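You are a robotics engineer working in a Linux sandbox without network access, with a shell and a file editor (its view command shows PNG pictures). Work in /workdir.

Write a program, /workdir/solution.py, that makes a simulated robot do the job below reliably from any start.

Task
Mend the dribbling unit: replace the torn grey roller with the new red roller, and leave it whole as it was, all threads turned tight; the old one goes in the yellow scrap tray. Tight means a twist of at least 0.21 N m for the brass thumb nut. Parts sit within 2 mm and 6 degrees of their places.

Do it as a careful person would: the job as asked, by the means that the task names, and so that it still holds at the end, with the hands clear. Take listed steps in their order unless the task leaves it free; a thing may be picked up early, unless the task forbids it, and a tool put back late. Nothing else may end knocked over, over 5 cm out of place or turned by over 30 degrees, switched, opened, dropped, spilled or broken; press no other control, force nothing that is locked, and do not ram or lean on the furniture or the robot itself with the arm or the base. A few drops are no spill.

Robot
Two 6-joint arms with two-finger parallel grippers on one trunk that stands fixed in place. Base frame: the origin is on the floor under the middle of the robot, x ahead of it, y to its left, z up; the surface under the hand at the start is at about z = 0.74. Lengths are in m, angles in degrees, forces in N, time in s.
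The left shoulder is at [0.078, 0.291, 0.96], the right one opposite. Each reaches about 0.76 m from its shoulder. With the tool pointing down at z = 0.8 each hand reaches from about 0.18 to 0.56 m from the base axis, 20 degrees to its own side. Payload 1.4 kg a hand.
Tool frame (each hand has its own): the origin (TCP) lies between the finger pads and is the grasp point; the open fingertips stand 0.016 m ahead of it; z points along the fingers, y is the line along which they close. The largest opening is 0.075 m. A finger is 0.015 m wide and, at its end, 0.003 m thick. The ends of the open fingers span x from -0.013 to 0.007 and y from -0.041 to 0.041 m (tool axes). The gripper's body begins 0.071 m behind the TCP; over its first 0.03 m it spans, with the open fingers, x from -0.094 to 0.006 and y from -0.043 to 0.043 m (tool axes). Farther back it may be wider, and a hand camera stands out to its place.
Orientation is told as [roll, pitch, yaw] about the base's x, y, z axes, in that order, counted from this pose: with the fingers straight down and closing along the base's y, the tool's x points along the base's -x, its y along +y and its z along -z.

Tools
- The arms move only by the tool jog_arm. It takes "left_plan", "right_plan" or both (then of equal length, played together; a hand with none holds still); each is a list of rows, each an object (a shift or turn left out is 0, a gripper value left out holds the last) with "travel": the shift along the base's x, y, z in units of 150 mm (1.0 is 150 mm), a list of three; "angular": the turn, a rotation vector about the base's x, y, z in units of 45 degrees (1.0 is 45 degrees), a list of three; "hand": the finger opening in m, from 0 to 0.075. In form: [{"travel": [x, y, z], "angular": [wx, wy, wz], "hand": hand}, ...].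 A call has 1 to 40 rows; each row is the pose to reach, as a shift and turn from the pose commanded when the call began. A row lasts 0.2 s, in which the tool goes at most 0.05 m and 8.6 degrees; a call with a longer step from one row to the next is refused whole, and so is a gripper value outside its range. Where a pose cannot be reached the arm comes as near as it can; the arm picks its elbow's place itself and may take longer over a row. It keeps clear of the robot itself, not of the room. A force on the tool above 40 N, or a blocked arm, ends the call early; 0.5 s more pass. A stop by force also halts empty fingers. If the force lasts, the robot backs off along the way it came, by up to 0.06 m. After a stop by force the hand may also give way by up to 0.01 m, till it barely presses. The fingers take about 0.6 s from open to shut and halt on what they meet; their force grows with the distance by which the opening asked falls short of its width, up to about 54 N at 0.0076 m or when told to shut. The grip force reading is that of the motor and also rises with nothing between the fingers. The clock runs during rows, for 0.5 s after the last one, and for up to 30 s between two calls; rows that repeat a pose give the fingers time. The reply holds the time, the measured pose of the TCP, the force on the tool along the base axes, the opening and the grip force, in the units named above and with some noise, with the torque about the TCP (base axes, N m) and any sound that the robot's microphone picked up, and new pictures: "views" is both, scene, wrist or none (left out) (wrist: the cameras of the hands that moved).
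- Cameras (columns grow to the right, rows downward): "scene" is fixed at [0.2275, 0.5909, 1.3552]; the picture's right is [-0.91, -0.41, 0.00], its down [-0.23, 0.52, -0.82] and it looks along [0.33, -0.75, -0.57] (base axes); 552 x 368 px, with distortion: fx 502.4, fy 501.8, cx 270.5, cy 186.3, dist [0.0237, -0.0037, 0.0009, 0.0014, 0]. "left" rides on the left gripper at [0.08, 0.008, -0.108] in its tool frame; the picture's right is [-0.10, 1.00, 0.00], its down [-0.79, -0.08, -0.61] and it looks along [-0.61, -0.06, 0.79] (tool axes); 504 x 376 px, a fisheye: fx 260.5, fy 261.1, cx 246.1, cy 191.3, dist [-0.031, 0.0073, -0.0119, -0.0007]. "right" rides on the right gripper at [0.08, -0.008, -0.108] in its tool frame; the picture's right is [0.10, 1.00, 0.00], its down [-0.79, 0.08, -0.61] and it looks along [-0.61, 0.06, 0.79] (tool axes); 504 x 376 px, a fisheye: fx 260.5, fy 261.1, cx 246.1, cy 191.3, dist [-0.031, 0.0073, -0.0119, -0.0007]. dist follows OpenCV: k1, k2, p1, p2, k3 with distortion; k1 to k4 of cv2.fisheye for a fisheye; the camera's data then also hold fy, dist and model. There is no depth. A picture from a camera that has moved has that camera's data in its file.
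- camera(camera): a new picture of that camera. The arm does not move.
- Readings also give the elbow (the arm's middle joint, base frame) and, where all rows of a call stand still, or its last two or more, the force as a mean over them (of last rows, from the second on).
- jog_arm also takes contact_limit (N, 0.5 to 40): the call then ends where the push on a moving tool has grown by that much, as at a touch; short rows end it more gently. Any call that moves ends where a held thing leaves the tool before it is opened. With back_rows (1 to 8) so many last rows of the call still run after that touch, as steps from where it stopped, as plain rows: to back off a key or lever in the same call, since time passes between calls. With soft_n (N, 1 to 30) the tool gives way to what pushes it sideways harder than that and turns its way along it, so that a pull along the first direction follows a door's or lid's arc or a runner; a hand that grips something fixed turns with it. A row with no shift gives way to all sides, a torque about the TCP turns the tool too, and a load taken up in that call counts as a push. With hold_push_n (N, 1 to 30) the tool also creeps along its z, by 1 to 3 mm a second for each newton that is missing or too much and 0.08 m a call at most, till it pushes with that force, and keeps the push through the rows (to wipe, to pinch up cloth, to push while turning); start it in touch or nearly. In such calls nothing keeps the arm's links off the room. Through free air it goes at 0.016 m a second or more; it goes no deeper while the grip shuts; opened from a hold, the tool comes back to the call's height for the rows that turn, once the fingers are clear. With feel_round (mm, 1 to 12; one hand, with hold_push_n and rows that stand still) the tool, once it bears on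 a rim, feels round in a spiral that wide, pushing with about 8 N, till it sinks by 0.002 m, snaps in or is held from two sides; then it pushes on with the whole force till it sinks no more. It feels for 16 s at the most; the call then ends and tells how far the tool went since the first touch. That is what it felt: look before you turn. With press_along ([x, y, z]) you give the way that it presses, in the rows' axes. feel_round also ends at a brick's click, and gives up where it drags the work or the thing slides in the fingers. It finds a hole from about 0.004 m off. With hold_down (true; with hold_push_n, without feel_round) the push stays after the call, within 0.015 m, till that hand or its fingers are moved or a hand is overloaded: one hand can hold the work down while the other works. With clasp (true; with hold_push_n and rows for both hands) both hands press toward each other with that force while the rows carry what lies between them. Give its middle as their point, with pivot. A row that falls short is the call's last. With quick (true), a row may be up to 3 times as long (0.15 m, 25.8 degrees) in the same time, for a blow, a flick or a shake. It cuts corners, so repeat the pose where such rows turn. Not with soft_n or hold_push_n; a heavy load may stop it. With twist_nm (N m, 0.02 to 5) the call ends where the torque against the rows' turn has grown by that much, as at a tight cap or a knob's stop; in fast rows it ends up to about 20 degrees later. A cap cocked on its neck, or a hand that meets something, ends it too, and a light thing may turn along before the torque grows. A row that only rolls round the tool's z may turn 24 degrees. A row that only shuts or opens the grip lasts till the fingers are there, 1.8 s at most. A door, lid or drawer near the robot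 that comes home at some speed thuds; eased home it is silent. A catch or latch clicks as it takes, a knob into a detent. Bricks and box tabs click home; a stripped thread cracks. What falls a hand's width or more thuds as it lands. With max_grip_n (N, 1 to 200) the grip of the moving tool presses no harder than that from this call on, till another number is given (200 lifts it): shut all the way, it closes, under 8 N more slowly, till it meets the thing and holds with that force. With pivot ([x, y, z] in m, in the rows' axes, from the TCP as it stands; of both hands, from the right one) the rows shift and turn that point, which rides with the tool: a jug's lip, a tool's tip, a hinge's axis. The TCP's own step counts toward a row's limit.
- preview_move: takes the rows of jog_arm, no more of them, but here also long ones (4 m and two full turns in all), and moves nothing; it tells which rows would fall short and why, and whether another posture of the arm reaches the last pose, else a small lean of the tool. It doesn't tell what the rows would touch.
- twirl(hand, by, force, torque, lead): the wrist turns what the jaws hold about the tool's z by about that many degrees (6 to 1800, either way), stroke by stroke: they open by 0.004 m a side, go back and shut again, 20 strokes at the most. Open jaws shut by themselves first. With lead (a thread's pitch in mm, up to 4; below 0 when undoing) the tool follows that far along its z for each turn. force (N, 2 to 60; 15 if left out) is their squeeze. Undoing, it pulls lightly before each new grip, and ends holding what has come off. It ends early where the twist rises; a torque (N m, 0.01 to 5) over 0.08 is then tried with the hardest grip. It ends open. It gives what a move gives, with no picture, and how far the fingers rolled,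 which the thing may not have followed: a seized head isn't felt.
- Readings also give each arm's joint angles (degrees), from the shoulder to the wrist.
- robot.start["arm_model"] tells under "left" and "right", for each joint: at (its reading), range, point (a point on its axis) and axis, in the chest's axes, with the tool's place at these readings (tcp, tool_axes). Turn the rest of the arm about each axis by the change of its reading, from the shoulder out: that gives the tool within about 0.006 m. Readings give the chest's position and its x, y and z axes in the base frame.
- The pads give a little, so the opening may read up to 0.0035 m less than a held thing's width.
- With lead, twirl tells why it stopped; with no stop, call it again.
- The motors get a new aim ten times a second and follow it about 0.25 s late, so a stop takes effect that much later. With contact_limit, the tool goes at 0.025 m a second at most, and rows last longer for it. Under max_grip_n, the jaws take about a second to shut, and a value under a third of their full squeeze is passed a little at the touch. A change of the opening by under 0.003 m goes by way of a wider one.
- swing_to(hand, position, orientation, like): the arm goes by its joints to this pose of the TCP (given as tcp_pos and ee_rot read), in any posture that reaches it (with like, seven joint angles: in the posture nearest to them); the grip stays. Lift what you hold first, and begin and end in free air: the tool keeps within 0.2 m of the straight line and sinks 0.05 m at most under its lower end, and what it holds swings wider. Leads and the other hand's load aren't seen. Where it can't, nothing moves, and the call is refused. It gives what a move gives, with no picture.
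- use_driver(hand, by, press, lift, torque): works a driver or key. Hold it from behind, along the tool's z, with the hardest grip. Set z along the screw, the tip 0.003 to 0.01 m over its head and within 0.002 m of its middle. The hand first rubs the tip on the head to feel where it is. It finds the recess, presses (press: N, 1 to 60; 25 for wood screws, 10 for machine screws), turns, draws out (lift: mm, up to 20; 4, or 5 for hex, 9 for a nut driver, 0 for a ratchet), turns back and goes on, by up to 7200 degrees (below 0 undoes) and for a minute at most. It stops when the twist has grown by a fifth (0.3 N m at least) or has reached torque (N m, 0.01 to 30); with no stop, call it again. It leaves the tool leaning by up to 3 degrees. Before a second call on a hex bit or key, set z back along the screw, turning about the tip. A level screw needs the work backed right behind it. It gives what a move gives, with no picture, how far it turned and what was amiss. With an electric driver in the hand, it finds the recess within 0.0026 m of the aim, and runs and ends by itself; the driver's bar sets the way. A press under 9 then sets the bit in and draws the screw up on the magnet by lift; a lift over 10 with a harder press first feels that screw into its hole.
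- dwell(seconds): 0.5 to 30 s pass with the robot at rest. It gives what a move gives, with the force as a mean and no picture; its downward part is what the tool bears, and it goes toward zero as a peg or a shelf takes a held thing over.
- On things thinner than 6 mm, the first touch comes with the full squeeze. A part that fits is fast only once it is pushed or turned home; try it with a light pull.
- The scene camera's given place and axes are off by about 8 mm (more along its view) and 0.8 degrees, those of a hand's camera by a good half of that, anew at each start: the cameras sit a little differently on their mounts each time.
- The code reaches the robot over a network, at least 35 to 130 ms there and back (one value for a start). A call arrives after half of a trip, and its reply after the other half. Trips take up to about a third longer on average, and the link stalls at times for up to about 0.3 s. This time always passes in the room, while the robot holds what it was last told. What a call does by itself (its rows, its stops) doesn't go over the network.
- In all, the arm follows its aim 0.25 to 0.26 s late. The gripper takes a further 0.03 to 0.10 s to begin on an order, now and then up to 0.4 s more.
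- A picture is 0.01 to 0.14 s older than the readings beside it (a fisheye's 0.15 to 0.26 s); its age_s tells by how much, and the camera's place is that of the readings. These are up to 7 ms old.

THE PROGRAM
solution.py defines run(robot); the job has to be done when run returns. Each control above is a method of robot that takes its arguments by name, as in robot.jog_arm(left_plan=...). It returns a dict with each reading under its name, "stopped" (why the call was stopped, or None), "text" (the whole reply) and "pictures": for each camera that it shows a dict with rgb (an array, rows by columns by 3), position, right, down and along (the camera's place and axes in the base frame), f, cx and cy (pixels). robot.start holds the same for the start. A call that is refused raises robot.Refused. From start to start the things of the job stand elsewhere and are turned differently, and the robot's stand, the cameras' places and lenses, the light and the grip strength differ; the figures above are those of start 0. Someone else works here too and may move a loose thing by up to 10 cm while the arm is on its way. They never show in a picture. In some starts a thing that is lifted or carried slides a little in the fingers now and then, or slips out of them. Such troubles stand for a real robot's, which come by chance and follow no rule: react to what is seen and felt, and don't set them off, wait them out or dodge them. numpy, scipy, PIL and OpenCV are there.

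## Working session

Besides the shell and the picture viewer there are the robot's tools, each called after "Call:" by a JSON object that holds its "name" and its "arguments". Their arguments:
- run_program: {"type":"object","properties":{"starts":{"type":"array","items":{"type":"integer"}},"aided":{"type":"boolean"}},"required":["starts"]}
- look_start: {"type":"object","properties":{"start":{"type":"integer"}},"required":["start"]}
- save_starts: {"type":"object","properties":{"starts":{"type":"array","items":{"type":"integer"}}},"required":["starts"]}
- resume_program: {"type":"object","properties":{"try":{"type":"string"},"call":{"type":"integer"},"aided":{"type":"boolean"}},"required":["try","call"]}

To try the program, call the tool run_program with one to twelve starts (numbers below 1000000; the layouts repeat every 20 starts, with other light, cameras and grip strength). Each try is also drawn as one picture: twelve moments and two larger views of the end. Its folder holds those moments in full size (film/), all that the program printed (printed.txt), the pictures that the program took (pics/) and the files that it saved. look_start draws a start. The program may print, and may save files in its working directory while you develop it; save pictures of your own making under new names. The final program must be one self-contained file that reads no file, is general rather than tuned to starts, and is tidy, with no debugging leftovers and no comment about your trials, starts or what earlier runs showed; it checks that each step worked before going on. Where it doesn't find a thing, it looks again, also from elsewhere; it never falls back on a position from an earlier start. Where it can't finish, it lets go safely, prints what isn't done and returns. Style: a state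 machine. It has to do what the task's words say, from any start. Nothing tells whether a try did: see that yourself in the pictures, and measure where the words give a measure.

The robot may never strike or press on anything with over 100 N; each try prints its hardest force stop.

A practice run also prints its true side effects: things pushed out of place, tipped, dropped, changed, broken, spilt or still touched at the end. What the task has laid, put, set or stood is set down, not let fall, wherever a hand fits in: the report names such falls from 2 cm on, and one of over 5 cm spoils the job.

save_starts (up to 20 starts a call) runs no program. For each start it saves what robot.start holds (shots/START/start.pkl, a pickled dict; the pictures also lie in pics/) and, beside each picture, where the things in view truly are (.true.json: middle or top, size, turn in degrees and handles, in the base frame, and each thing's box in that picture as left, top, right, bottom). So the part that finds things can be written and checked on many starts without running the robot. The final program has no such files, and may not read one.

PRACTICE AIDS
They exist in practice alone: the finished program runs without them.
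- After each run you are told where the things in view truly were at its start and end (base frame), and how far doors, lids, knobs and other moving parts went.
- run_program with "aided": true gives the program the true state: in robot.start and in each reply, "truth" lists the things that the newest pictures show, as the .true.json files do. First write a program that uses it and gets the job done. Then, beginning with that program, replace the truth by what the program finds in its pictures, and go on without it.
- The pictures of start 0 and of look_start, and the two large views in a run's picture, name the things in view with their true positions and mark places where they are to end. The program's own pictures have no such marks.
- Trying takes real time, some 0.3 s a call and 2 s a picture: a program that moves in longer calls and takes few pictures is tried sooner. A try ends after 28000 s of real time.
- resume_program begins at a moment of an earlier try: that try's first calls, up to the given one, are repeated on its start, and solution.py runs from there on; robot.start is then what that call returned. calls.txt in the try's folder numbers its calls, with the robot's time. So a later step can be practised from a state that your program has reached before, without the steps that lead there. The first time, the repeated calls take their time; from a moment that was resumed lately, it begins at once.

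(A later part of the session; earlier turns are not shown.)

```bash
cd /workdir; cat src/c_parts.py src/d_vis.py
```

```text
# ------------------------------------------------------------------------------------- parts

# The unit's frame lies on the table under the middle of its plate: y runs along the roller away
# from the gear, x from the roller toward the studs. Sizes in the shapes are in millimetres.
SIDES = (-1, 1)
ROLLER_SEAT, BRIDGE_SEAT = pose(vec(-14, 0, 38)), pose(vec(17, 0, 46))
NUT_SEATS = {side: pose(vec(17, 52 * side, 56)) for side in SIDES}


def cheek(side):
    across = (47 * side, 59 * side)
    return [box(STEEL, (-30, -22.6), across, (7, 45.7)), box(STEEL, (-5.4, 30), across, (7, 45.7)),
            box(STEEL, (-26, 0), across, (7, 29.5)), box(STEEL, (-26, 0), (56 * side, 59 * side), (20, 45.7)),
            cylinder(WHITE, Z, (17, 52 * side, 0), 2.9, (44, 70.8))]


def roller(colour):
    return Shape([cylinder(colour, Y, (0, 0, 0), 12.7, (-34.3, 34.3)), cylinder(WHITE, Y, (0, 0, 0), 13, (-44, -37.7)),
                  cylinder(WHITE, Y, (0, 0, 0), 1.8, (-50, 50))]
                 + [cylinder(STEEL, Y, (0, 0, 0), 7.95, (48.8 * side, 54.15 * side)) for side in SIDES]
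                 + [cylinder(HOLE, Y, (0, 0, 0), 6.6, (52 * side, 54.5 * side)) for side in SIDES])


def tray_walls(side):
    corners = [(flare, wall, end, z) for flare, z in ((0, 0), (4, 35)) for wall in (0, 3) for end in SIDES]
    return [hull(BRASS, [(side * (56 + flare - wall), end * (81 + flare), z) for flare, wall, end, z in corners]),
            hull(BRASS, [(end * (56 + flare), side * (81 + flare - wall), z) for flare, wall, end, z in corners])]


RIG = Shape(
    [box(DARK, (-48, 48), (-85, 85), (0, 7)), box(BRASS, (-1, 12), (-35, -22), (6, 32.5))] + cheek(-1) + cheek(1)
    + [cylinder(WHITE, Z, (41 * end, 78 * side, 0), 1.9, (6, 7.8)) for end in SIDES for side in SIDES],
    [cylinder(STEEL, Y, (5, 0, 24), 8, (-46, 6)), box(DARK, (-20, -8), (39, 47), (7, 28))])
BRIDGE = Shape(
    [box(BLUE, (-12, 12), (-60, 60), (0, 9.7)), box(BLUE, (-7.5, 7.5), (-25.5, 25.5), (9, 21.4))]
    + [box(BLUE, (-43.8, -11), (46.2 * side, 60 * side), (0, 9.7)) for side in SIDES]
    + [cylinder(HOLE, Z, (0, 52 * side, 0), 3.3, (5, 10.05)) for side in SIDES])
NUT = Shape([cylinder(BRASS, Z, (0, 0, 0), 13.75, (5.5, 14.2)), cylinder(BRASS, Z, (0, 0, 0), 6.5, (0, 6)),
             cylinder(HOLE, Z, (0, 0, 0), 2.9, (-0.35, 14.55))])
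OLD_ROLLER, NEW_ROLLER = roller(GREY), roller(RED)
TRAY = Shape([box(BRASS, (-56, 56), (-81, 81), (0, 4))] + [wall for side in SIDES for wall in tray_walls(side)])
WHOLE_UNIT = ([(RIG, np.eye(4)), (BRIDGE, BRIDGE_SEAT), (OLD_ROLLER, ROLLER_SEAT)]
              + [(NUT, seat) for seat in NUT_SEATS.values()])

FINGER_TIP = [(6.3, 0, 16), (6.3, 2.9, 16), (-3.7, 0, 16), (-3.7, 2.9, 16)]
FINGER_NECK = [(6, 0, 3.4), (6, 5.4, 3.4), (-15, 0, 3.4), (-15, 2.9, 3.4)]
FINGER_WAIST = [(7, 0, -34), (7, 18, -34), (-55, 0, -34), (-55, 9, -34)]
FINGER_ROOT = [(8, 0, -48), (8, 25, -48), (-94, 0, -47), (-94, 26, -47)]
FINGER_BLIND = [(7, 0, -70), (7, 38, -58), (-62, 0, -70), (-40, 35, -60)]


def fingers(opening):
    def pair(corners):
        return [hull(FINGER, [(x, side * (y + opening / MM / 2), z) for x, y, z in corners]) for side in SIDES]
    return Shape(pair(FINGER_TIP + FINGER_NECK),
                 pair(FINGER_NECK + FINGER_BLIND) + [box(FINGER, (-90, 12), (-70, 70), (-100, -58))])


@cache
def hand_spheres(opening):
    """Centres and radii of balls that stand for the hand, and which of them are the fingertips."""
    sections = np.array([FINGER_TIP, FINGER_NECK, FINGER_WAIST, FINGER_ROOT], float)
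    sections = np.concatenate([sections, (sections[:, :2] + sections[:, 2:]) / 2], axis=1)
    finger = np.vstack([sections[3:].reshape(-1, 3)] + [np.linspace(lower, upper, count, False).reshape(-1, 3)
                                                        for lower, upper, count in zip(sections, sections[1:], (2, 5, 2))])
    finger[:, 1] += opening / MM / 2
    body = list(itertools.product((-94, -60, -25, 6), (-43, -15, 15, 43), (-62, -101)))
    wrist = [(85 * np.cos(angle) - 44, 85 * np.sin(angle), -136) for angle in np.radians(range(0, 360, 45))]
    centres = np.vstack([finger, finger * [1, -1, 1], body, wrist, [(89, 0, -120)]])
    return centres * MM, np.r_[np.zeros(len(centres) - 1), 19] * MM, centres[:, 2] > -35


@dataclass(frozen=True, eq=False)
class Grasp:
    """A pose of the tool on a part, with the part's width there."""
    tool: np.ndarray
    width: float
    cost: float = 0.0
    spare: float = 16 * MM   # by which the fingers open wider as they come
    slant: float = 0.0       # of their way there, from straight down (0) to along the fingers (1)
    askew: float = 0.0       # degrees by which they turn the part as they shut

    @property
    def opening(self):
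        return round(self.width + self.spare, 4)

    def way_out(self, frame):
        return unit_vector((1 - self.slant) * Z - self.slant * frame[:3, :3] @ self.tool[:3, 2])


def pinching(point, width, yaw, lean, depth=5, cost=0):
    """A grasp with the fingertips some millimetres past a point of the part."""
    return Grasp(tool_at(vec(*point), yaw, lean, vec(0.5, 0, 16 - depth)), width * MM, cost)


def on_nut(yaw, lean=30, **options):
    return pinching((0, 0, 9.5), 27.5, yaw, lean, **options)


def on_boss(yaw, lean, **options):
    return pinching((0, 0, 18.5), 51, yaw, lean, **options)


def on_roller(yaw, lean, along, depth=7.5, cost=0):
    return pinching((0, along, 0), 25.4, yaw, lean, depth, cost)


def in_tight_places(grasps):
    return [replace(grasp, spare=spare * MM, slant=slant, cost=grasp.cost + extra + slant)
            for grasp in grasps for spare, extra in ((16, 0), (9, 4)) for slant in (0, 0.5, 1)]


def from_askew(grasps):
    return [replace(grasp, tool=spun(Z, askew) @ grasp.tool, spare=48 * MM, askew=askew, cost=abs(askew) / 2)
            for grasp in grasps for askew in (-35, 35, -50, 50)]


def attitudes(pitches, rolls):
    return [spun(Z, yaw) @ spun(X, pitch) @ spun(Y, roll) for yaw in range(0, 360, 20) for pitch in pitches for roll in rolls]


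@dataclass(frozen=True, eq=False)
class Kind:
    """What a kind of thing looks like and how it is handled."""
    shape: Shape
    colour: int
    length: float            # of its coloured patch, seen from above
    top: float               # height of that patch when it lies on the table
    rest: float = 0.0        # height of its frame when it lies on the table
    play: float = 0.0        # by which it may show off its seat and still be in it
    thread: float = 0.0      # by which it sinks in its seat as it is screwed on
    hovers: tuple = ()       # heights over its seat at which the hand stops to look
    grasps: tuple = ()       # for when it sits in the unit or on the table
    rescues: tuple = ()      # more grasps, for when it has fallen
    turns: tuple = ()        # turns that leave it the same
    axis: tuple = None       # about which it is round
    twins: tuple = ()        # moves after which it looks much the same
    tumbles: tuple = ()      # attitudes in which to look for it when it has fallen
    yaws: tuple = ()         # at which it is laid aside
    stands: tuple = ((0,),)  # groups of rolls at which it can be set down, the best first


NUT_KIND = Kind(
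    NUT, BRASS, 30 * MM, 11 * MM, play=2.5 * MM, thread=6 * MM, hovers=vec(29, 20, 13),
    grasps=[on_nut(0), on_nut(0, 15, cost=4)],
    rescues=in_tight_places([on_nut(0, lean, depth=depth, cost=5 - depth) for lean in range(0, 360, 10) for depth in (5, 2)]
                            + [pinching((0, 0, 1), 13, 0, lean, 2, 6) for lean in range(150, 211, 15)]),
    turns=[spun(Z, degrees) for degrees in range(0, 360, 30)], axis=Z, twins=[pose(vec(0, 0, 19.7)) @ spun(Y, 180)],
    tumbles=attitudes([0], range(0, 181, 30)), yaws=[0],
    stands=[(0,), (-10, 10), (-20, 20), (-90, 90, -80, 80, -100, 100), (180, -165, 165)])
BRIDGE_KIND = Kind(
    BRIDGE, BLUE, 120 * MM, 10 * MM, play=2.5 * MM, hovers=vec(45, 36, 29),
    grasps=[on_boss(yaw, lean, cost=cost) for yaw in (0, 180) for lean, cost in ((30, 0), (18, 3), (0, 6))],
    rescues=in_tight_places(
        [on_boss(yaw, lean) for yaw in (0, 180) for lean in range(-110, 111, 10)]
        + [pinching((0, 0, 4.85), 24, yaw, lean, 2, 3) for yaw in (-90, 90) for lean in range(0, 360, 20)]
        + [pinching((-34, 53.1 * side, 4.85), 13.8, yaw, lean, 3, 5)
           for side in SIDES for yaw in (0, 180) for lean in range(0, 360, 10)]),
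    turns=[np.eye(4)], tumbles=attitudes([0, -25, 25], [0, -30, 30, -60, 60, -90, 90, 120, 195]),
    yaws=(0, -30, 30, -60, 60), stands=[(0,), (-10, 10), (-20, 20), (35, 45), (90, 111), (122,), (198,)])
OLD_KIND = Kind(
    OLD_ROLLER, GREY, 72 * MM, 15 * MM, 13 * MM, play=3.5 * MM, hovers=vec(45, 30, 20),
    grasps=[on_roller(yaw, *style) for yaw in (-90, 90) for style in
            ((25, 16, 7.5, 0), (33, 16, 7.5, 1), (14, 16, 7.5, 2), (2, 16, 7.5, 4), (-15, 16, 7.5, 6),
             (25, -16, 7.5, 3), (35, -22, 7.5, 5), (20, 18, 4.5, 5), (20, -18, 4.5, 6))],
    rescues=in_tight_places([on_roller(yaw, lean, along, depth, 7.5 - depth) for yaw in (-90, 90)
                             for lean in range(-60, 76, 15) for along in (-26, 0, 26) for depth in (7.5, 3.5)])
    + from_askew([on_roller(yaw, lean, 0, 5) for yaw in (-90, 90) for lean in (30, 45)]),
    turns=[spun(Y, degrees) for degrees in (0, -17, 17)], axis=Y, twins=[spun(Z, 180)],
    tumbles=attitudes([0, -20, 20, -40, 40], [0]), yaws=range(0, 360, 30))
NEW_KIND = replace(OLD_KIND, shape=NEW_ROLLER, colour=RED)
TRAY_KIND = Kind(TRAY, BRASS, 180 * MM, 20 * MM)
UNIT_KIND = replace(BRIDGE_KIND, top=56 * MM)


class Part:
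    """A loose thing: where it is or was last known to be, and whether that is its seat in the unit."""

    def __init__(self, name, kind, seat=None):
        self.name, self.kind, self.seat = name, kind, seat
        self.frame, self.lost, self.seated, self.tight = None, True, False, False

    def lose(self):
        self.lost, self.seated, self.tight = True, False, False

    def lies_at(self, frame):
        """Takes a pose found by sight; a round part is spun so that it is gripped from the sides."""
        if self.kind.axis is not None and tilt_of(frame) > 1:
            axis, up = self.kind.axis, frame[2, :3]
            first = np.roll(axis, 1)
            frame = frame @ pose(rotation=turn(axis * np.arctan2(up @ np.cross(axis, first), up @ first)))
        self.frame, self.lost = frame, False

    @property
    def on_table(self):
        heights = apply(self.frame, self.kind.shape.points)[:, 2] - TABLE_Z
        return heights.min() < 5 * MM and heights.max() < 35 * MM


# ------------------------------------------------------------------------------------ vision

def ramp(values, low, high):
    return np.clip((values - low) / (high - low), 0, 1).astype(np.float32)


def sample(image, pixels):
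    pixels = pixels.astype(np.float32)
    return cv2.remap(image, pixels[..., 0], pixels[..., 1], cv2.INTER_LINEAR,
                     borderMode=cv2.BORDER_REPLICATE)


class View:
    """One picture with its lens, its colour maps and the camera's pose."""

    def __init__(self, picture):
        self.focal = np.array([picture["f"], picture["fy"]])
        self.centre = np.array([picture["cx"], picture["cy"]])
        self.dist, self.fisheye = picture["dist"], picture["model"] == "fisheye"
        axes = np.array([picture["right"], picture["down"], picture["along"]]).T
        self.camera = pose(picture["position"], Rotation.from_matrix(axes).as_matrix())
        rgb = picture["rgb"].astype(np.float32)
        top, low = rgb.max(axis=2), rgb.min(axis=2)
        grey = np.median(rgb[(top - low < 0.2 * top) & (low > 0.8 * np.percentile(low, 70))], axis=0)
        glare = ramp(rgb[..., :2].min(axis=2), 220, 240) * ramp(rgb[..., 1] - rgb[..., 2], 8, 20)
        self.rgb = rgb = rgb * (150 / grey)
        red, green, blue = cv2.split(rgb)
        total = red + green + blue + 15
        self.light = 0.3 * red + 0.55 * green + 0.15 * blue
        self.tint = {BLUE: ramp((blue - red) / total, 0.06, 0.18),
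                     BRASS: np.maximum(ramp((green - blue) / total, 0.07, 0.17) * ramp(red - green, -8, 0),
                                       glare * ramp(green - blue, 8, 20)),
                     RED: ramp((red - green) / total, 0.14, 0.26) * ramp((green - blue) / total, 0.15, 0.1)}
        self.plain = 1 - np.maximum.reduce(list(self.tint.values()))
        layers = cv2.GaussianBlur(cv2.merge([self.light, 0.4 * (red - green), 0.4 * (blue - green)]), (0, 0), 0.5)
        self.slopes = [cv2.Sobel(layers, cv2.CV_32F, dx, 1 - dx, scale=0.125) for dx in (1, 0)]
        self.level = cv2.blur(self.light, (7, 7)) + 25
        dark = ndimage.label(top < 14)[0]
        rim = np.isin(dark, dark[[0, 0, -1, -1], [0, -1, 0, -1]]) & (dark > 0)
        self.valid = cv2.erode((~rim).astype(np.float32), np.ones((7, 7)), borderValue=0)

    def stretch(self, x):
        k, square = self.dist, x * x
        if self.fisheye:
            return 1 + square * (k[0] + square * (k[1] + square * (k[2] + square * k[3])))
        return 1 + square * (k[0] + square * (k[1] + square * k[4]))

    def pixels(self, points):
        """Where points in the camera's own axes fall in the picture."""
        radius = np.hypot(points[..., 0], points[..., 1]) + 1e-12
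        x = np.minimum(np.arctan2(radius, points[..., 2]), 1.3)
        x = x if self.fisheye else np.tan(x)
        return self.centre + self.focal * points[..., :2] * (x * self.stretch(x) / radius)[..., None]

    def rays(self, pixels):
        flat = (np.asarray(pixels, float) - self.centre) / self.focal
        radius = x = np.linalg.norm(flat, axis=-1) + 1e-12
        for _ in range(8):
            x = radius / self.stretch(np.minimum(x, 1.3))
        angle = x if self.fisheye else np.arctan(x)
        return np.concatenate([flat * (np.sin(angle) / radius)[..., None], np.cos(angle)[..., None]], -1)

    def project(self, points):
        return self.pixels(apply(inverse(self.camera), points))

    def on_level(self, pixels, height):
        """Where the rays through these pixels meet a level plane."""
        rays, eye = self.rays(pixels) @ self.camera[:3, :3].T, self.camera[:3, 3]
        return eye + rays * ((height - eye[2]) / np.minimum(rays[..., 2], -1e-3))[..., None]

    def local(self, scene):
        back = inverse(self.camera)
        return [(shape, back @ frame) for shape, frame in scene]

    def visible(self, points, scene):
        """Which of these points lie in the picture, hidden by nothing in the scene."""
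        points = apply(inverse(self.camera), points)
        depth = cast(self.local(scene), unit_vector(points))[0]
        inside = sample(self.valid, self.pixels(points)[None])[0] > 0.99
        return inside & (depth > np.linalg.norm(points, axis=1) - 1.2 * MM)

    def bare_table(self, shaded=False):
        """Which pixels show the plain top of the table; where it is shaded, faint things pass for table too."""
        shade = cv2.GaussianBlur(np.log(self.light + 15), (0, 0), 1.2)
        slope = np.hypot(*(cv2.Sobel(shade, cv2.CV_32F, dx, 1 - dx, scale=0.125) for dx in (1, 0)))
        chroma = np.ptp(cv2.blur(self.rgb, (3, 3)), axis=2) / (self.light + 15)
        steepest, darkest = (0.055, 25) if shaded else (0.018, 60)
        even = (slope < steepest) & (chroma < 0.25) & (self.plain > 0.7) & (self.light > darkest) & (self.valid > 0.5)
        labels, count = ndimage.label(ndimage.binary_erosion(even, np.ones((3, 3))))
        index = np.arange(1, count + 1)
        areas, levels = ndimage.sum(even, labels, index), np.array(ndimage.median(self.light, labels, index))
        table = index[(areas > 2500) & (levels > 70) & (levels < 1.2 * levels[np.argmax(areas)])] if count else []
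        return ndimage.binary_dilation(np.isin(labels, table), iterations=2)

    def coloured(self, colour):
        """Which pixels have a colour."""
        mask = (self.plain > 0.5) & (self.light < 100) if colour == GREY else self.tint[colour] > 0.5
        return mask & (self.valid > 0.5)

    def likeness(self, colours, others, pixels):
        """How well the picture shows each colour, given the colour across the edge."""
        tints = {colour: sample(image, pixels) for colour, image in self.tint.items()}
        result = sample(self.plain, pixels)
        result[(colours == NOTHING) | (colours == HOLE) | (others == HOLE)] = 1
        for colour, values in tints.items():
            own, beside = colours == colour, (colours == NOTHING) & (others == colour)
            own &= others != HOLE
            result[own], result[beside] = values[own], 1 - values[beside]
        return result


class Edges:
    """The visible edge points of some shapes, and the picture's edges found across each."""

    def __init__(self, view, moving, others, reach):
        scene = moving + others
        points, tangents = [], []
        for shape, frame in moving:
            spots, along = shape.edge_points((inverse(frame) @ view.camera)[:3, 3])
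            points.append(apply(frame, spots))
            tangents.append(along @ frame[:3, :3].T)
        points, tangents = np.vstack(points), np.vstack(tangents)
        pixels = view.project(points)
        along = view.project(points + 0.1 * MM * tangents) - pixels
        normals = unit_vector(along[:, ::-1] * [1, -1])
        sides = [cast(view.local(scene), view.rays(pixels + sign * normals))[1] for sign in (-1.5, 1.5)]
        keep = view.visible(points, scene) & ((sides[0] != NOTHING) | (sides[1] != NOTHING))
        fingers = (sides[0] == FINGER).astype(int) + (sides[1] == FINGER)
        keep &= fingers == (moving[0][0].solids[0].colour == FINGER)
        self.view, self.index = view, np.flatnonzero(keep)
        self.points, self.pixels, self.normals = points[keep], pixels[keep], normals[keep]
        self.sides = [side[keep] for side in sides]
        self.weights = (np.clip(np.linalg.norm(along[keep], axis=1) / 0.15, 0, 1)
                        * np.where(self.sides[0] == self.sides[1], 0.4, 1.0))
        self.steps = np.arange(-reach - 0.5, reach + 0.75, 0.5)
        if keep.any():
            self.measure()

    def measure(self):
        view, normals = self.view, self.normals[:, None, :]
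        pixels = self.pixels[:, None, :] + self.steps[None, :, None] * normals
        dx, dy = (sample(slope, pixels) for slope in view.slopes)
        across = dx * normals[..., :1] + dy * normals[..., 1:]
        slope = np.linalg.norm(across, axis=2)
        aslant = np.linalg.norm(dy * normals[..., :1] - dx * normals[..., 1:], axis=2)
        strength = np.maximum(slope - aslant, 0) / sample(view.level, pixels)
        score = strength ** 2 / (strength ** 2 + 0.035 ** 2) * sample(view.valid, pixels)
        for sign, (own, other) in zip((-1, 1), (self.sides, self.sides[::-1])):
            score *= 0.1 + 0.9 * view.likeness(own, other, pixels + 2 * sign * normals)
            darker = np.isin(own, (DARK, FINGER)) & np.isin(other, (NOTHING, WHITE)) | (own == HOLE) & (other != HOLE)
            score[darker] *= across[darker, :, 0] * sign < 0
        before, here, after = slope[:, :-2], slope[:, 1:-1], slope[:, 2:]
        self.scores = score[:, 1:-1] * ((here > before) & (here >= after))
        self.scores *= here / (ndimage.maximum_filter1d(here, 13, axis=1) + 1e-6)
        self.steps = self.steps[1:-1]
        self.places = self.steps + 0.25 * (before - after) / np.minimum(before - 2 * here + after, -1e-6)

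    def rates(self, basis, about):
        """Pixels across each edge for one unit of each motion in the basis."""
        moved = [self.points + 0.01 * (twist[:3] + np.cross(twist[3:], self.points - about)) for twist in basis]
        return ((self.view.project(np.array(moved)) - self.pixels) * self.normals).sum(axis=2).T / 0.01

    def nearest(self, expected, width):
        """The best edge near each expected place, and how much it counts."""
        worth = self.scores * np.exp(-0.5 * (np.clip(self.places - expected[:, None], -99, 99) / width) ** 2)
        rows, best = np.arange(len(worth)), worth.argmax(axis=1)
        return np.clip(self.places[rows, best], -99, 99), worth[rows, best]

    def search(self, rates, start, random):
        """The motion, of many tried, that lays most of the model's edges on the picture's."""
        spread, best = np.ones(len(start)), np.zeros(len(start))
        rows = np.arange(len(rates))[::1 + len(rates) // 400]
        gaps = self.steps[:, None] - self.steps[None, :]
        for width in (3.0, 2.2, 1.6, 1.2, 1.0):
            table = (self.scores[rows, :, None] * np.exp(-0.5 * (gaps / width) ** 2)).max(axis=1)
            table[:, [0, -1]] = 0
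            trials = best + np.r_[[0 * best], random.normal(size=(1500, len(best)))] * spread
            columns = np.clip(np.rint(2 * (trials @ rates[rows].T - self.steps[0])), 0, len(gaps) - 1)
            worth = table[np.arange(len(rows)), columns.astype(int)] @ self.weights[rows]
            worth = worth / self.weights[rows].sum() - 0.002 * ((trials + start) ** 2).sum(axis=1)
            elite = trials[np.argsort(-worth)[:30]]
            best, spread = elite[0], 1.2 * elite.std(axis=0) + 0.03
        return best


class Fit:
    """Moves shapes, within the motions of a basis of one-sigma twists, onto their edges in a view."""

    def __init__(self, view, moving, others, basis, about, reaches=(14, 7, 3, 3)):
        self.motion, self.match, self.count = np.eye(4), 0.0, 0.0
        self.amounts, self.spread = np.zeros(len(basis)), np.eye(len(basis))
        random = np.random.default_rng(0)
        for reach in reaches:
            edges = Edges(view, [(shape, self.motion @ frame) for shape, frame in moving], others, reach)
            if len(edges.points) < 12:
                self.match = 0.0
                return
            rates = edges.rates(basis, about + self.amounts @ basis[:, :3])
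            step = edges.search(rates, self.amounts, random) if reach > 4 else 0 * self.amounts
            for width in (1.8, 1.4, 1.0, 0.8, 0.8):
                places, worth = edges.nearest(rates @ step, width)
                weighted = rates.T * worth * edges.weights
                self.spread = np.linalg.inv(weighted @ rates + np.eye(len(step)))
                step = self.spread @ (weighted @ places - self.amounts)
            self.amounts = self.amounts + step
            self.motion = nudged(np.eye(4), self.amounts @ basis, about)
            self.count = float(worth @ edges.weights)
            self.match = self.count / edges.weights.sum()


def freedom(shifts, turns, frame=np.eye(4)):
    """A basis of shifts (mm) along and turns (degrees) about a frame's axes."""
    basis = np.zeros((6, 6))
    basis[:3, :3] = (frame[:3, :3] * vec(*shifts)).T
    basis[3:, 3:] = (frame[:3, :3] * np.radians(turns)).T
    return basis[np.r_[shifts, turns] != 0]
```

```bash
cd /workdir; cat src/e_arm.py src/f_find.py
```

```text
# -------------------------------------------------------------------------------------- arms

ROW_SHIFT, ROW_TURN = 0.15, np.radians(45)
JOINTS = [0, 1, 3, 4, 5, 6]
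FRICTION = np.radians([0.05, 0.25, 0.2, 0.5, 0.45, 0.45])
LAG_ROWS = np.array([0, 0, 0, 0.44, 0.44, 0.44])
LARGEST_LAG = np.r_[vec(4, 4, 4), np.radians([2, 2, 2])]
JOINT_STEP = np.radians([7, 6, 8, 6, 9, 13])
ELBOW_UP = np.radians([0, 45, 75, 45, 90, 0])
# How near the fingertips, and the camera at two heights, may come to the robot's own body.
NEAREST_TIPS, CAMERA_HEIGHTS, NEAREST_CAMERA = 0.225, (0.87, 0.89), (0.193, 0.16)


class Trouble(Exception):
    """A step did not work; the text says what."""


class Stopped(Trouble):
    """The robot ended a move early."""


class Linkage:
    """One arm's joints, from the robot's model, with offsets to their readings. It takes stacks of poses too."""

    def __init__(self, model, chest, offsets=0.0):
        self.zero = np.radians(model["at"])[JOINTS] - offsets
        self.limits = np.radians(model["range"])[JOINTS].T
        self.tool = chest @ pose(model["tcp"], Rotation.from_matrix(np.array(model["tool_axes"]).T).as_matrix())
        points = apply(chest, np.array(model["point"])[JOINTS])
        axes = unit_vector(np.array(model["axis"])[JOINTS] @ chest[:3, :3].T)
        self.lines = np.stack([np.c_[axes, np.zeros(6)], np.c_[points, np.ones(6)]], axis=2)
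        self.spins = np.zeros((6, 4, 4))
        self.spins[:, :3, :3], self.spins[:, :3, 3] = np.cross(np.eye(3), axes[:, None]), np.cross(points, axes)

    def forward(self, angles):
        """The tool's pose, and its twist for each joint's turn."""
        angles = (angles - self.zero)[..., None, None]
        links = np.eye(4) + np.sin(angles) * self.spins + (1 - np.cos(angles)) * (self.spins @ self.spins)
        for joint in range(1, 6):
            links[..., joint, :, :] = links[..., joint - 1, :, :] @ links[..., joint, :, :]
        tool, (axes, points) = links[..., 5, :, :] @ self.tool, np.moveaxis((links @ self.lines)[..., :3, :], -1, 0)
        return tool, np.concatenate([np.cross(axes, tool[..., None, :3, 3] - points), axes], axis=-1).swapaxes(-1, -2)

    def solve(self, goals, angles=ELBOW_UP):
        """Joint angles for poses; not a number where a pose is out of reach."""
        scale = np.array([1, 1, 1, 0.2, 0.2, 0.2])[:, None]
        for _ in range(20):
            tools, rates = self.forward(angles)
            errors, rates = scale * difference(goals, tools)[..., None], scale * rates
            reached = np.linalg.norm(errors, axis=-2) < 0.02 * MM
            if reached.all():
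                break
            steps = np.linalg.solve(rates.swapaxes(-1, -2) @ rates + 1e-5 * np.eye(6), rates.swapaxes(-1, -2) @ errors)[..., 0]
            angles = np.clip(angles + steps / np.maximum(1, 2 * np.abs(steps).max(axis=-1, keepdims=True)), *self.limits)
            angles[..., 2] = np.maximum(angles[..., 2], np.radians(16))
        return np.where(reached, angles, np.nan)

    def ease(self, angles):
        """Degrees by which the joints stay clear of their ends and of a stretched elbow."""
        room = np.minimum(angles - self.limits[0], self.limits[1] - angles).min(axis=-1)
        return np.nan_to_num(np.degrees(np.minimum(room, angles[..., 2] - np.radians(30))), nan=-90.0)


def drift_rates(frame):
    """The twists of a frame when all the room shifts along x, y, z or turns about z."""
    return np.c_[np.eye(6)[:, :3], np.r_[np.cross(Z, frame[:3, 3] - 0.5 * X), Z]]


class Hand:
    """One arm with its gripper and camera. Poses are true ones unless named read or aim."""

    def __init__(self, robot, name):
        self.robot, self.name, self.side = robot, name, 1 if name == "left" else -1
        start = robot.start
        self.model = start["arm_model"][name], pose(start["chest position"], np.array(start["chest axes"]).T)
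        self.nominal = self.linkage = Linkage(*self.model)
        self.sightings, self.residuals, self.drift = [], [], np.zeros(4)
        self.note(start)
        self.aim, self.target, self.lead = self.read, self.angles, np.zeros(6)
        self.mount = inverse(self.read) @ View(start["pictures"][name]).camera

    def note(self, reply):
        def get(key):
            return np.array(reply[f"{self.name}_{key}"])
        axes = Rotation.from_euler("xyz", get("ee_rot"), degrees=True).as_matrix() @ FINGERS_DOWN
        self.reply, self.read = reply, pose(get("tcp_pos"), axes)
        rounded = np.radians(get("joint angles"))[JOINTS]
        exact = self.nominal.solve(self.read, rounded)
        self.angles = rounded if np.isnan(exact).any() else exact
        self.force, self.torque, self.opening = get("ft_force"), get("torque"), float(get("opening"))

    def learn(self, true_pose):
        """Takes in a pose found by sight: joint offsets explain what they can, the rest is kept."""
        self.sightings = [(angles, seen) for angles, seen in self.sightings if gap(seen, true_pose) > 0.025]
        self.sightings.append((self.angles, true_pose))
        weights = np.array([1, 1, 1, 0.2, 0.2, 0.2]) / (1.5 * MM)
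        rates, errors = [np.diag(1 / np.r_[[0.03] * 6, 0.015, 0.015, 0.003, 0.04])], [np.zeros(10)]
        for angles, seen in self.sightings:
            tool, joint_rates = self.nominal.forward(angles)
            rates.append(np.c_[joint_rates, drift_rates(tool)] * weights[:, None])
            errors.append(difference(seen, tool) * weights)
        solution = np.linalg.lstsq(np.vstack(rates), np.hstack(errors), rcond=None)[0]
        self.linkage, self.drift = Linkage(*self.model, solution[:6]), solution[6:]
        tools = [self.linkage.forward(angles)[0] for angles, _ in self.sightings]
        self.residuals = [difference(seen, tool) - drift_rates(tool) @ self.drift
                          for (_, seen), tool in zip(self.sightings, tools)]
        self.sighted = np.array(tools)

    def gaps_to_sightings(self, frame):
        apart = self.sighted - frame
        return np.sqrt((apart[:, :3, 3] ** 2).sum(axis=1) + 0.005 * (apart[:, :3, :3] ** 2).sum(axis=(1, 2)))

    def error_at(self, frame):
        """How the true pose differs from the linkage's, as seen in the poses most like this."""
        if not self.sightings:
            return np.zeros(6)
        weights = (self.gaps_to_sightings(frame) + 0.015) ** -4
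        return drift_rates(frame) @ self.drift + weights @ np.array(self.residuals) / weights.sum()

    def pose_at(self, angles):
        tool = self.linkage.forward(angles)[0]
        return nudged(tool, self.error_at(tool))

    @property
    def pose(self):
        return self.pose_at(self.angles)

    @property
    def goal(self):
        return self.pose_at(self.target)

    def joints(self, goal, near=ELBOW_UP):
        rough = nudged(goal, -self.error_at(goal))
        angles = self.linkage.solve(nudged(goal, -self.error_at(rough)), near)
        return None if np.isnan(angles).any() else angles

    def ease(self, goals):
        """How much at ease the joints are in each of some poses, and the hand clear of the robot's body."""
        angles = self.linkage.solve(nudged(np.eye(4), -drift_rates(np.eye(4)) @ self.drift) @ np.asarray(goals))
        tools = self.nominal.forward(angles)[0]
        eyes = tools @ self.mount[:, 3]
        ahead = np.minimum(tools[..., 0, 3] - NEAREST_TIPS, eyes[..., 0] - np.interp(eyes[..., 2], CAMERA_HEIGHTS, NEAREST_CAMERA))
        return np.fmin(self.linkage.ease(angles), ahead / (2 * MM))

    def chain(self, path, start=None):
        """Joint angles along closely spaced poses."""
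        chain = [self.target if start is None else start]
        for goal in path:
            chain.append(self.joints(goal, chain[-1]))
            if chain[-1] is None:
                raise Trouble(f"the {self.name} hand cannot reach {goal[:3, 3].round(3)}")
        return chain

    def line(self, goal, start=None):
        """Joint angles on the straight way to a goal, the tool turning as the joints would."""
        start = self.target if start is None else start
        end = self.joints(goal)
        if end is None:
            raise Trouble(f"the {self.name} hand cannot reach {goal[:3, 3].round(3)}")
        origin, count = self.pose_at(start)[:3, 3], int(np.abs(end - start).max() / 0.08) + 1
        chain = [start]
        for share in np.arange(1, count) / count:
            swung = start + share * (end - start)
            straight = self.joints(pose(origin + share * (goal[:3, 3] - origin), self.pose_at(swung)[:3, :3]), swung)
            chain.append(swung if straight is None else straight)
        return chain + [end]

    def rows(self, chain, step=0.03, pace=1.0):
        """A chain of joint angles cut into rows, with neither the tool nor a joint too fast."""
        places = self.linkage.forward(np.array(chain))[0][:, :3, 3]
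        costs = np.maximum((np.abs(np.diff(chain, axis=0)) / JOINT_STEP).max(axis=1) / pace,
                           np.linalg.norm(np.diff(places, axis=0), axis=1) / step)
        done = np.r_[0, np.cumsum(costs + 1e-6)]
        marks = np.linspace(0, done[-1], int(np.ceil(done[-1])) + 1)[1:]
        return list(np.array([np.interp(marks, done, column) for column in np.transpose(chain)]).T)

    def play(self, rows, opening=None, **options):
        """Sends rows of joint angles, each led by the joints' friction and lag."""
        while len(rows) > 39:
            self.play(rows[:39], opening, **options)
            rows = rows[39:]
        rows = [self.target] + list(rows)
        if norm(rows[-1] - rows[-2]) > 1e-6:
            rows.append(rows[-1])
        aim, lead, plan = self.aim, self.lead, []
        for before, angles in zip(rows, rows[1:]):
            lead = np.clip(lead + 1.5 * (angles - before), -FRICTION, FRICTION)
            last, aim = aim, self.nominal.forward(angles + lead + LAG_ROWS * (angles - before))[0]
            twist, step = difference(aim, self.aim), difference(aim, last)
            plan.append({"travel": (twist[:3] / ROW_SHIFT).tolist(), "angular": (twist[3:] / ROW_TURN).tolist()})
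            if opening is not None:
                plan[-1]["hand"] = float(opening)
            if norm(step[:3]) > 0.048 or norm(step[3:]) > np.radians(8.4):
                options["quick"] = True
        self.note(self.robot.jog_arm(**{f"{self.name}_plan": plan}, **options))
        self.aim, self.target, self.lead = aim, rows[-1], lead
        stop = self.reply["stopped"]
        short = next((key for key in self.reply if key.startswith(f"{self.name} hand")), None)
        if stop or short:
            missed = gap(self.read, aim) > 10 * MM
            self.rest()
            if stop or missed:
                raise Stopped(stop or short)

    def rest(self):
        """Commands the pose that the hand is in, after a call that has moved the command itself."""
        self.aim, self.target, self.lead = self.read, self.angles, np.zeros(6)
        position, orientation, like = (self.reply[f"{self.name}_{key}"] for key in ("tcp_pos", "ee_rot", "joint angles"))
        try:
            self.note(self.robot.swing_to(hand=self.name, position=position, orientation=orientation, like=like))
        except self.robot.Refused:
            pass

    def move(self, goal, step=0.03, opening=None):
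        self.play(self.rows(self.line(goal), step), opening)

    def creep(self, goal):
        """A slow move that aims off by as much as the hand trails its aim now."""
        self.move(nudged(goal, np.clip(difference(self.goal, self.pose), -LARGEST_LAG, LARGEST_LAG)), 0.006)

    def rise(self, height):
        self.move(shifted(self.goal, Z * height), 0.008)

    def grip(self, opening):
        self.play([self.target] * 2, opening)

    def press(self, rows, **options):
        """Lets the hand sink till it bears lightly, about 2 mm a row."""
        self.note(self.robot.jog_arm(**{f"{self.name}_plan": [{"travel": [0, 0, 0]}] * rows},
                                     hold_push_n=3, press_along=[0, 0, -1], **options))

    def look(self):
        self.note(self.robot.dwell(seconds=0.5))
        view = View(self.robot.camera(camera=self.name)["pictures"][self.name])
        view.camera = self.pose @ self.mount
        return view

    def own(self):
        return [(fingers(self.opening), self.pose)]

    def calibrate(self, view):
        """Finds where the camera truly sits, from the fingertips in its picture."""
        tool = self.pose
        fit = Fit(view, self.own(), [], freedom((4, 4, 4), (0.1, 0.1, 0.1), tool), view.camera[:3, 3], (24, 12, 6, 3, 3))
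        if fit.match > 0.6:
            self.mount = inverse(fit.motion @ tool) @ view.camera
        return fit.match > 0.6


# ----------------------------------------------------------------------------------- finding

# How well a model has to lie on the picture, on a scale to 1.
DOUBTFUL, SURE, QUITE_SURE = 0.2, 0.25, 0.32


def alike(colour):
    """The colours of the models that the picture does not tell from this one."""
    return (STEEL, DARK, GREY, WHITE, HOLE, FINGER) if colour == GREY else (colour,)


def covered(view, scene, colours=range(STEEL, FINGER + 1)):
    """Which pixels the scene's faces of some colours cover or nearly cover."""
    height, width = view.light.shape
    pixels = np.mgrid[:height:4, :width:4][::-1].reshape(2, -1).T + 1.5
    hit = np.isin(cast(view.local(scene), view.rays(pixels))[1], colours).reshape(-1, len(range(0, width, 4)))
    return ndimage.binary_dilation(hit).repeat(4, axis=0).repeat(4, axis=1)[:height, :width]


def window(view, pixels, share):
    """A grid over some pixels and a margin round them."""
    size = np.ptp(pixels, axis=0).max()
    low = np.maximum(pixels.min(axis=0) - share * size - 3, 0).astype(int)
    high = np.maximum(np.minimum(pixels.max(axis=0) + share * size + 3, view.light.shape[::-1]).astype(int), low)
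    stride = 1 + int(size * (1 + 2 * share) / 70)
    return np.mgrid[low[0]:high[0]:stride, low[1]:high[1]:stride].reshape(2, -1).T


def overlap(view, colour, moving, others):
    """How well the picture's patches of a colour and some shapes' faces of it cover each other."""
    pixels = window(view, view.project(np.vstack([apply(frame, shape.points) for shape, frame in moving])), 0.25)
    (depth, colours), (hider, behind) = (cast(view.local(things), view.rays(pixels)) for things in (moving, others))
    seen, expected = view.coloured(colour)[pixels[:, 1], pixels[:, 0]], colours == colour
    excused = ~expected & (np.isin(behind, alike(colour)) | (colour == GREY))
    counts = (hider >= depth) & ~excused & (view.valid[pixels[:, 1], pixels[:, 0]] > 0.5)
    return (counts & seen & expected).sum() / max((counts & (seen | expected)).sum(), 20)


def patches(view, colour, others):
    """The pixels of each patch of a colour that the known things do not account for."""
    known = covered(view, others, alike(colour)) | (colour == GREY and view.bare_table(shaded=True))
    mask = ndimage.binary_opening(view.coloured(colour) & ~known, np.ones((2, 2)))
    labels, count = ndimage.label(ndimage.binary_dilation(mask, np.ones((3, 3))))
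    groups = [np.argwhere((labels == label) & mask)[:, ::-1] for label in range(1, count + 1)]
    return [pixels for pixels in groups if len(pixels) >= 40]


def refit(view, colour, pieces, frame, others, basis, reaches):
    """Fits a thing from a guess of its pose; gives how sure the fit is, and the pose."""
    fit = Fit(view, placed(pieces, frame), others, basis, apply(frame, pieces[0][0].middle), reaches)
    frame = fit.motion @ frame
    return fit.match * overlap(view, colour, placed(pieces, frame), others), frame


def alone(kind):
    return [(kind.shape, np.eye(4))]


def surest(fits):
    return max(fits, key=lambda pair: pair[0], default=(0.0, None))


def recognise(view, kind, others, pieces=None):
    """Finds a thing that stands on the table from the patches of its colour; gives how sure, and its pose."""
    pieces, fits = pieces or alone(kind), []
    for pixels in patches(view, kind.colour, others):
        points = view.on_level(pixels, TABLE_Z + kind.top)[:, :2] / MM
        middle, sides, angle = cv2.minAreaRect(points.astype(np.float32))
        if 0.65 < max(sides) * MM / kind.length < 1.55 and norm(vec(*middle) - view.camera[:2, 3]) < 0.5:
            for half in (0, 180):
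                guess = upright(vec(*middle, 0) + Z * (TABLE_Z + kind.rest), angle + half + 90 * (sides[0] > sides[1]))
                if overlap(view, kind.colour, placed(pieces, guess), others) > 0.3:
                    fits.append(refit(view, kind.colour, pieces, guess, others, freedom((8, 8, 6), (2, 2, 7)), (20, 10, 5, 3)))
    return surest(fits)


def clearance(shape, frame, scene):
    """How far a shape stays from the table and the scene; below zero where it reaches into them."""
    points = apply(frame, shape.points[::3])
    return min(points[:, 2].min() - TABLE_Z, distance_to(scene, points).min())


def leads(view, kind, scene, others):
    """The patches that could be a thing, each with the point behind it on the table or the scene."""
    eye = view.camera[:3, 3]
    for pixels in patches(view, kind.colour, others):
        rays = view.rays(pixels)
        toward = unit_vector(rays.mean(axis=0))
        reach = min(cast(view.local(scene), toward[None])[0][0], norm(view.on_level(view.pixels(toward), TABLE_Z) - eye))
        if reach < 0.5 and 0.3 < 2 * reach * np.linalg.norm(rays - toward, axis=1).max() / kind.length < 1.9:
            yield pixels, apply(view.camera, toward * reach)


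def explanations(view, kind, pixels, point, others):
    """Poses, in any attitude, in which a thing near a point would show as this patch; each with its worth."""
    grid, mask = window(view, pixels, 0.4), np.zeros(view.light.shape, bool)
    mask[pixels[:, 1], pixels[:, 0]] = True
    seen, rays = mask[grid[:, 1], grid[:, 0]], view.rays(grid)
    hider, start = cast(view.local(others), rays)[0], apply(inverse(view.camera), point)
    for attitude in kind.tumbles if seen.sum() > 10 else ():
        middle = start - 20 * MM * unit_vector(start)
        for _ in range(3):
            frame = pose(apply(view.camera, middle)) @ attitude @ pose(-kind.shape.middle)
            depth, colours = cast(view.local([(kind.shape, frame)]), rays)
            shown = (colours == kind.colour) & (depth < hider + 2 * MM)
            scale = np.sqrt(shown.sum() / seen.sum())
            if not 0.4 < scale < 2:
                break
            direction = unit_vector(middle) + unit_vector(start) - unit_vector(rays[shown].mean(axis=0))
            middle = unit_vector(direction) * min(norm(middle) * scale ** 0.7, norm(start) + 8 * MM)
        else:
            away = abs(clearance(kind.shape, frame, others))
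            yield (shown & seen).sum() / (shown | seen).sum() - 10 * max(away - 5 * MM, 0), frame


def distinct(kind, guesses, count):
    """The best few of some rated poses that differ from each other."""
    def features(frame):
        return frame[:3, :3] if kind.axis is None else frame[:3, :3] @ kind.axis
    chosen = []
    for _, frame in sorted(guesses, key=lambda pair: -pair[0]):
        if len(chosen) < count and all(norm(features(frame) - features(other)) > 0.45
                                       or norm((frame - other)[:3, 3]) > 0.03 for other in chosen):
            chosen.append(frame)
    return chosen


def cross_check(kind, frame, first, second, scene):
    """Fits a guess to one view, then to another; gives how sure that is, less if it floats or sinks, and the pose."""
    sure, frame = refit(first[0], kind.colour, alone(kind), frame, first[1], freedom([7] * 3, [12] * 3), (24, 12, 6, 3, 3))
    if sure < DOUBTFUL or clearance(kind.shape, frame, scene) < -7 * MM:
        return 0.0, frame
    again, frame = refit(second[0], kind.colour, alone(kind), frame, second[1], freedom([2] * 3, [3] * 3), (8, 4, 3))
    return np.sqrt(sure * again) * np.interp(abs(clearance(kind.shape, frame, scene)), vec(2, 6), (1, 0.75)), frame


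def identify(kind, point, seeds, sights, scene):
    """The surest pose of a thing near a point, from what two views suggest and from some seeds."""
    fits, pairs = [], list(itertools.permutations(sights, 2))
    for first, second in pairs:
        guesses = [guess for pixels, near in leads(first[0], kind, scene, first[1]) if norm(near - point) < 0.1
                   for guess in explanations(first[0], kind, pixels, near, first[1])]
        fits += [cross_check(kind, frame, first, second, scene) for frame in distinct(kind, guesses, 7) + seeds]
    if surest(fits)[0] > 0:
        fits += [cross_check(kind, surest(fits)[1] @ twin, *pair, scene) for twin in kind.twins for pair in pairs]
    return surest(fits)


def settled(shape, frame, scene):
    """The pose in which a shape that sinks straight down meets the table or the scene."""
    while clearance(shape, frame, scene) > 1 * MM:
        frame = shifted(frame, -Z * clearance(shape, frame, scene))
    return frame


class Table:
    """A map of the table top: where it was seen bare, and how high unknown things may stand."""
    CELL, CORNER, SIZE = 4 * MM, np.array([0.12, -0.7, TABLE_Z]), (190, 350)

    def __init__(self):
        self.cells = self.CORNER + self.CELL * np.dstack([*np.indices(self.SIZE), np.zeros(self.SIZE)])
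        self.bare, self.taken, self.room, self.height = np.zeros((4, *self.SIZE))

    def add(self, view, scene, shaded=False):
        pixels = view.project(self.cells)
        distance = np.linalg.norm(self.cells - view.camera[:3, 3], axis=2)
        weight = (sample(view.valid * ~covered(view, scene), pixels) > 0.99) * (distance < 0.6) / distance ** 2
        bare = sample(view.bare_table(shaded).astype(np.float32), pixels)
        self.bare += weight * bare
        self.taken += weight * (1 - bare)
        clutter = ndimage.binary_opening(self.taken > 0.7 * self.bare, np.ones((3, 3)))
        self.room = ndimage.distance_transform_edt((self.bare > 0) & ~clutter) * self.CELL
        self.height = clutter * 10 * MM + 1.4 * self.CELL * ndimage.distance_transform_edt(clutter)

    def at(self, layer, points):
        index = np.clip(np.rint((points - self.CORNER)[..., :2] / self.CELL), 0, np.array(self.SIZE) - 1).astype(int)
        return layer[index[..., 0], index[..., 1]]
```

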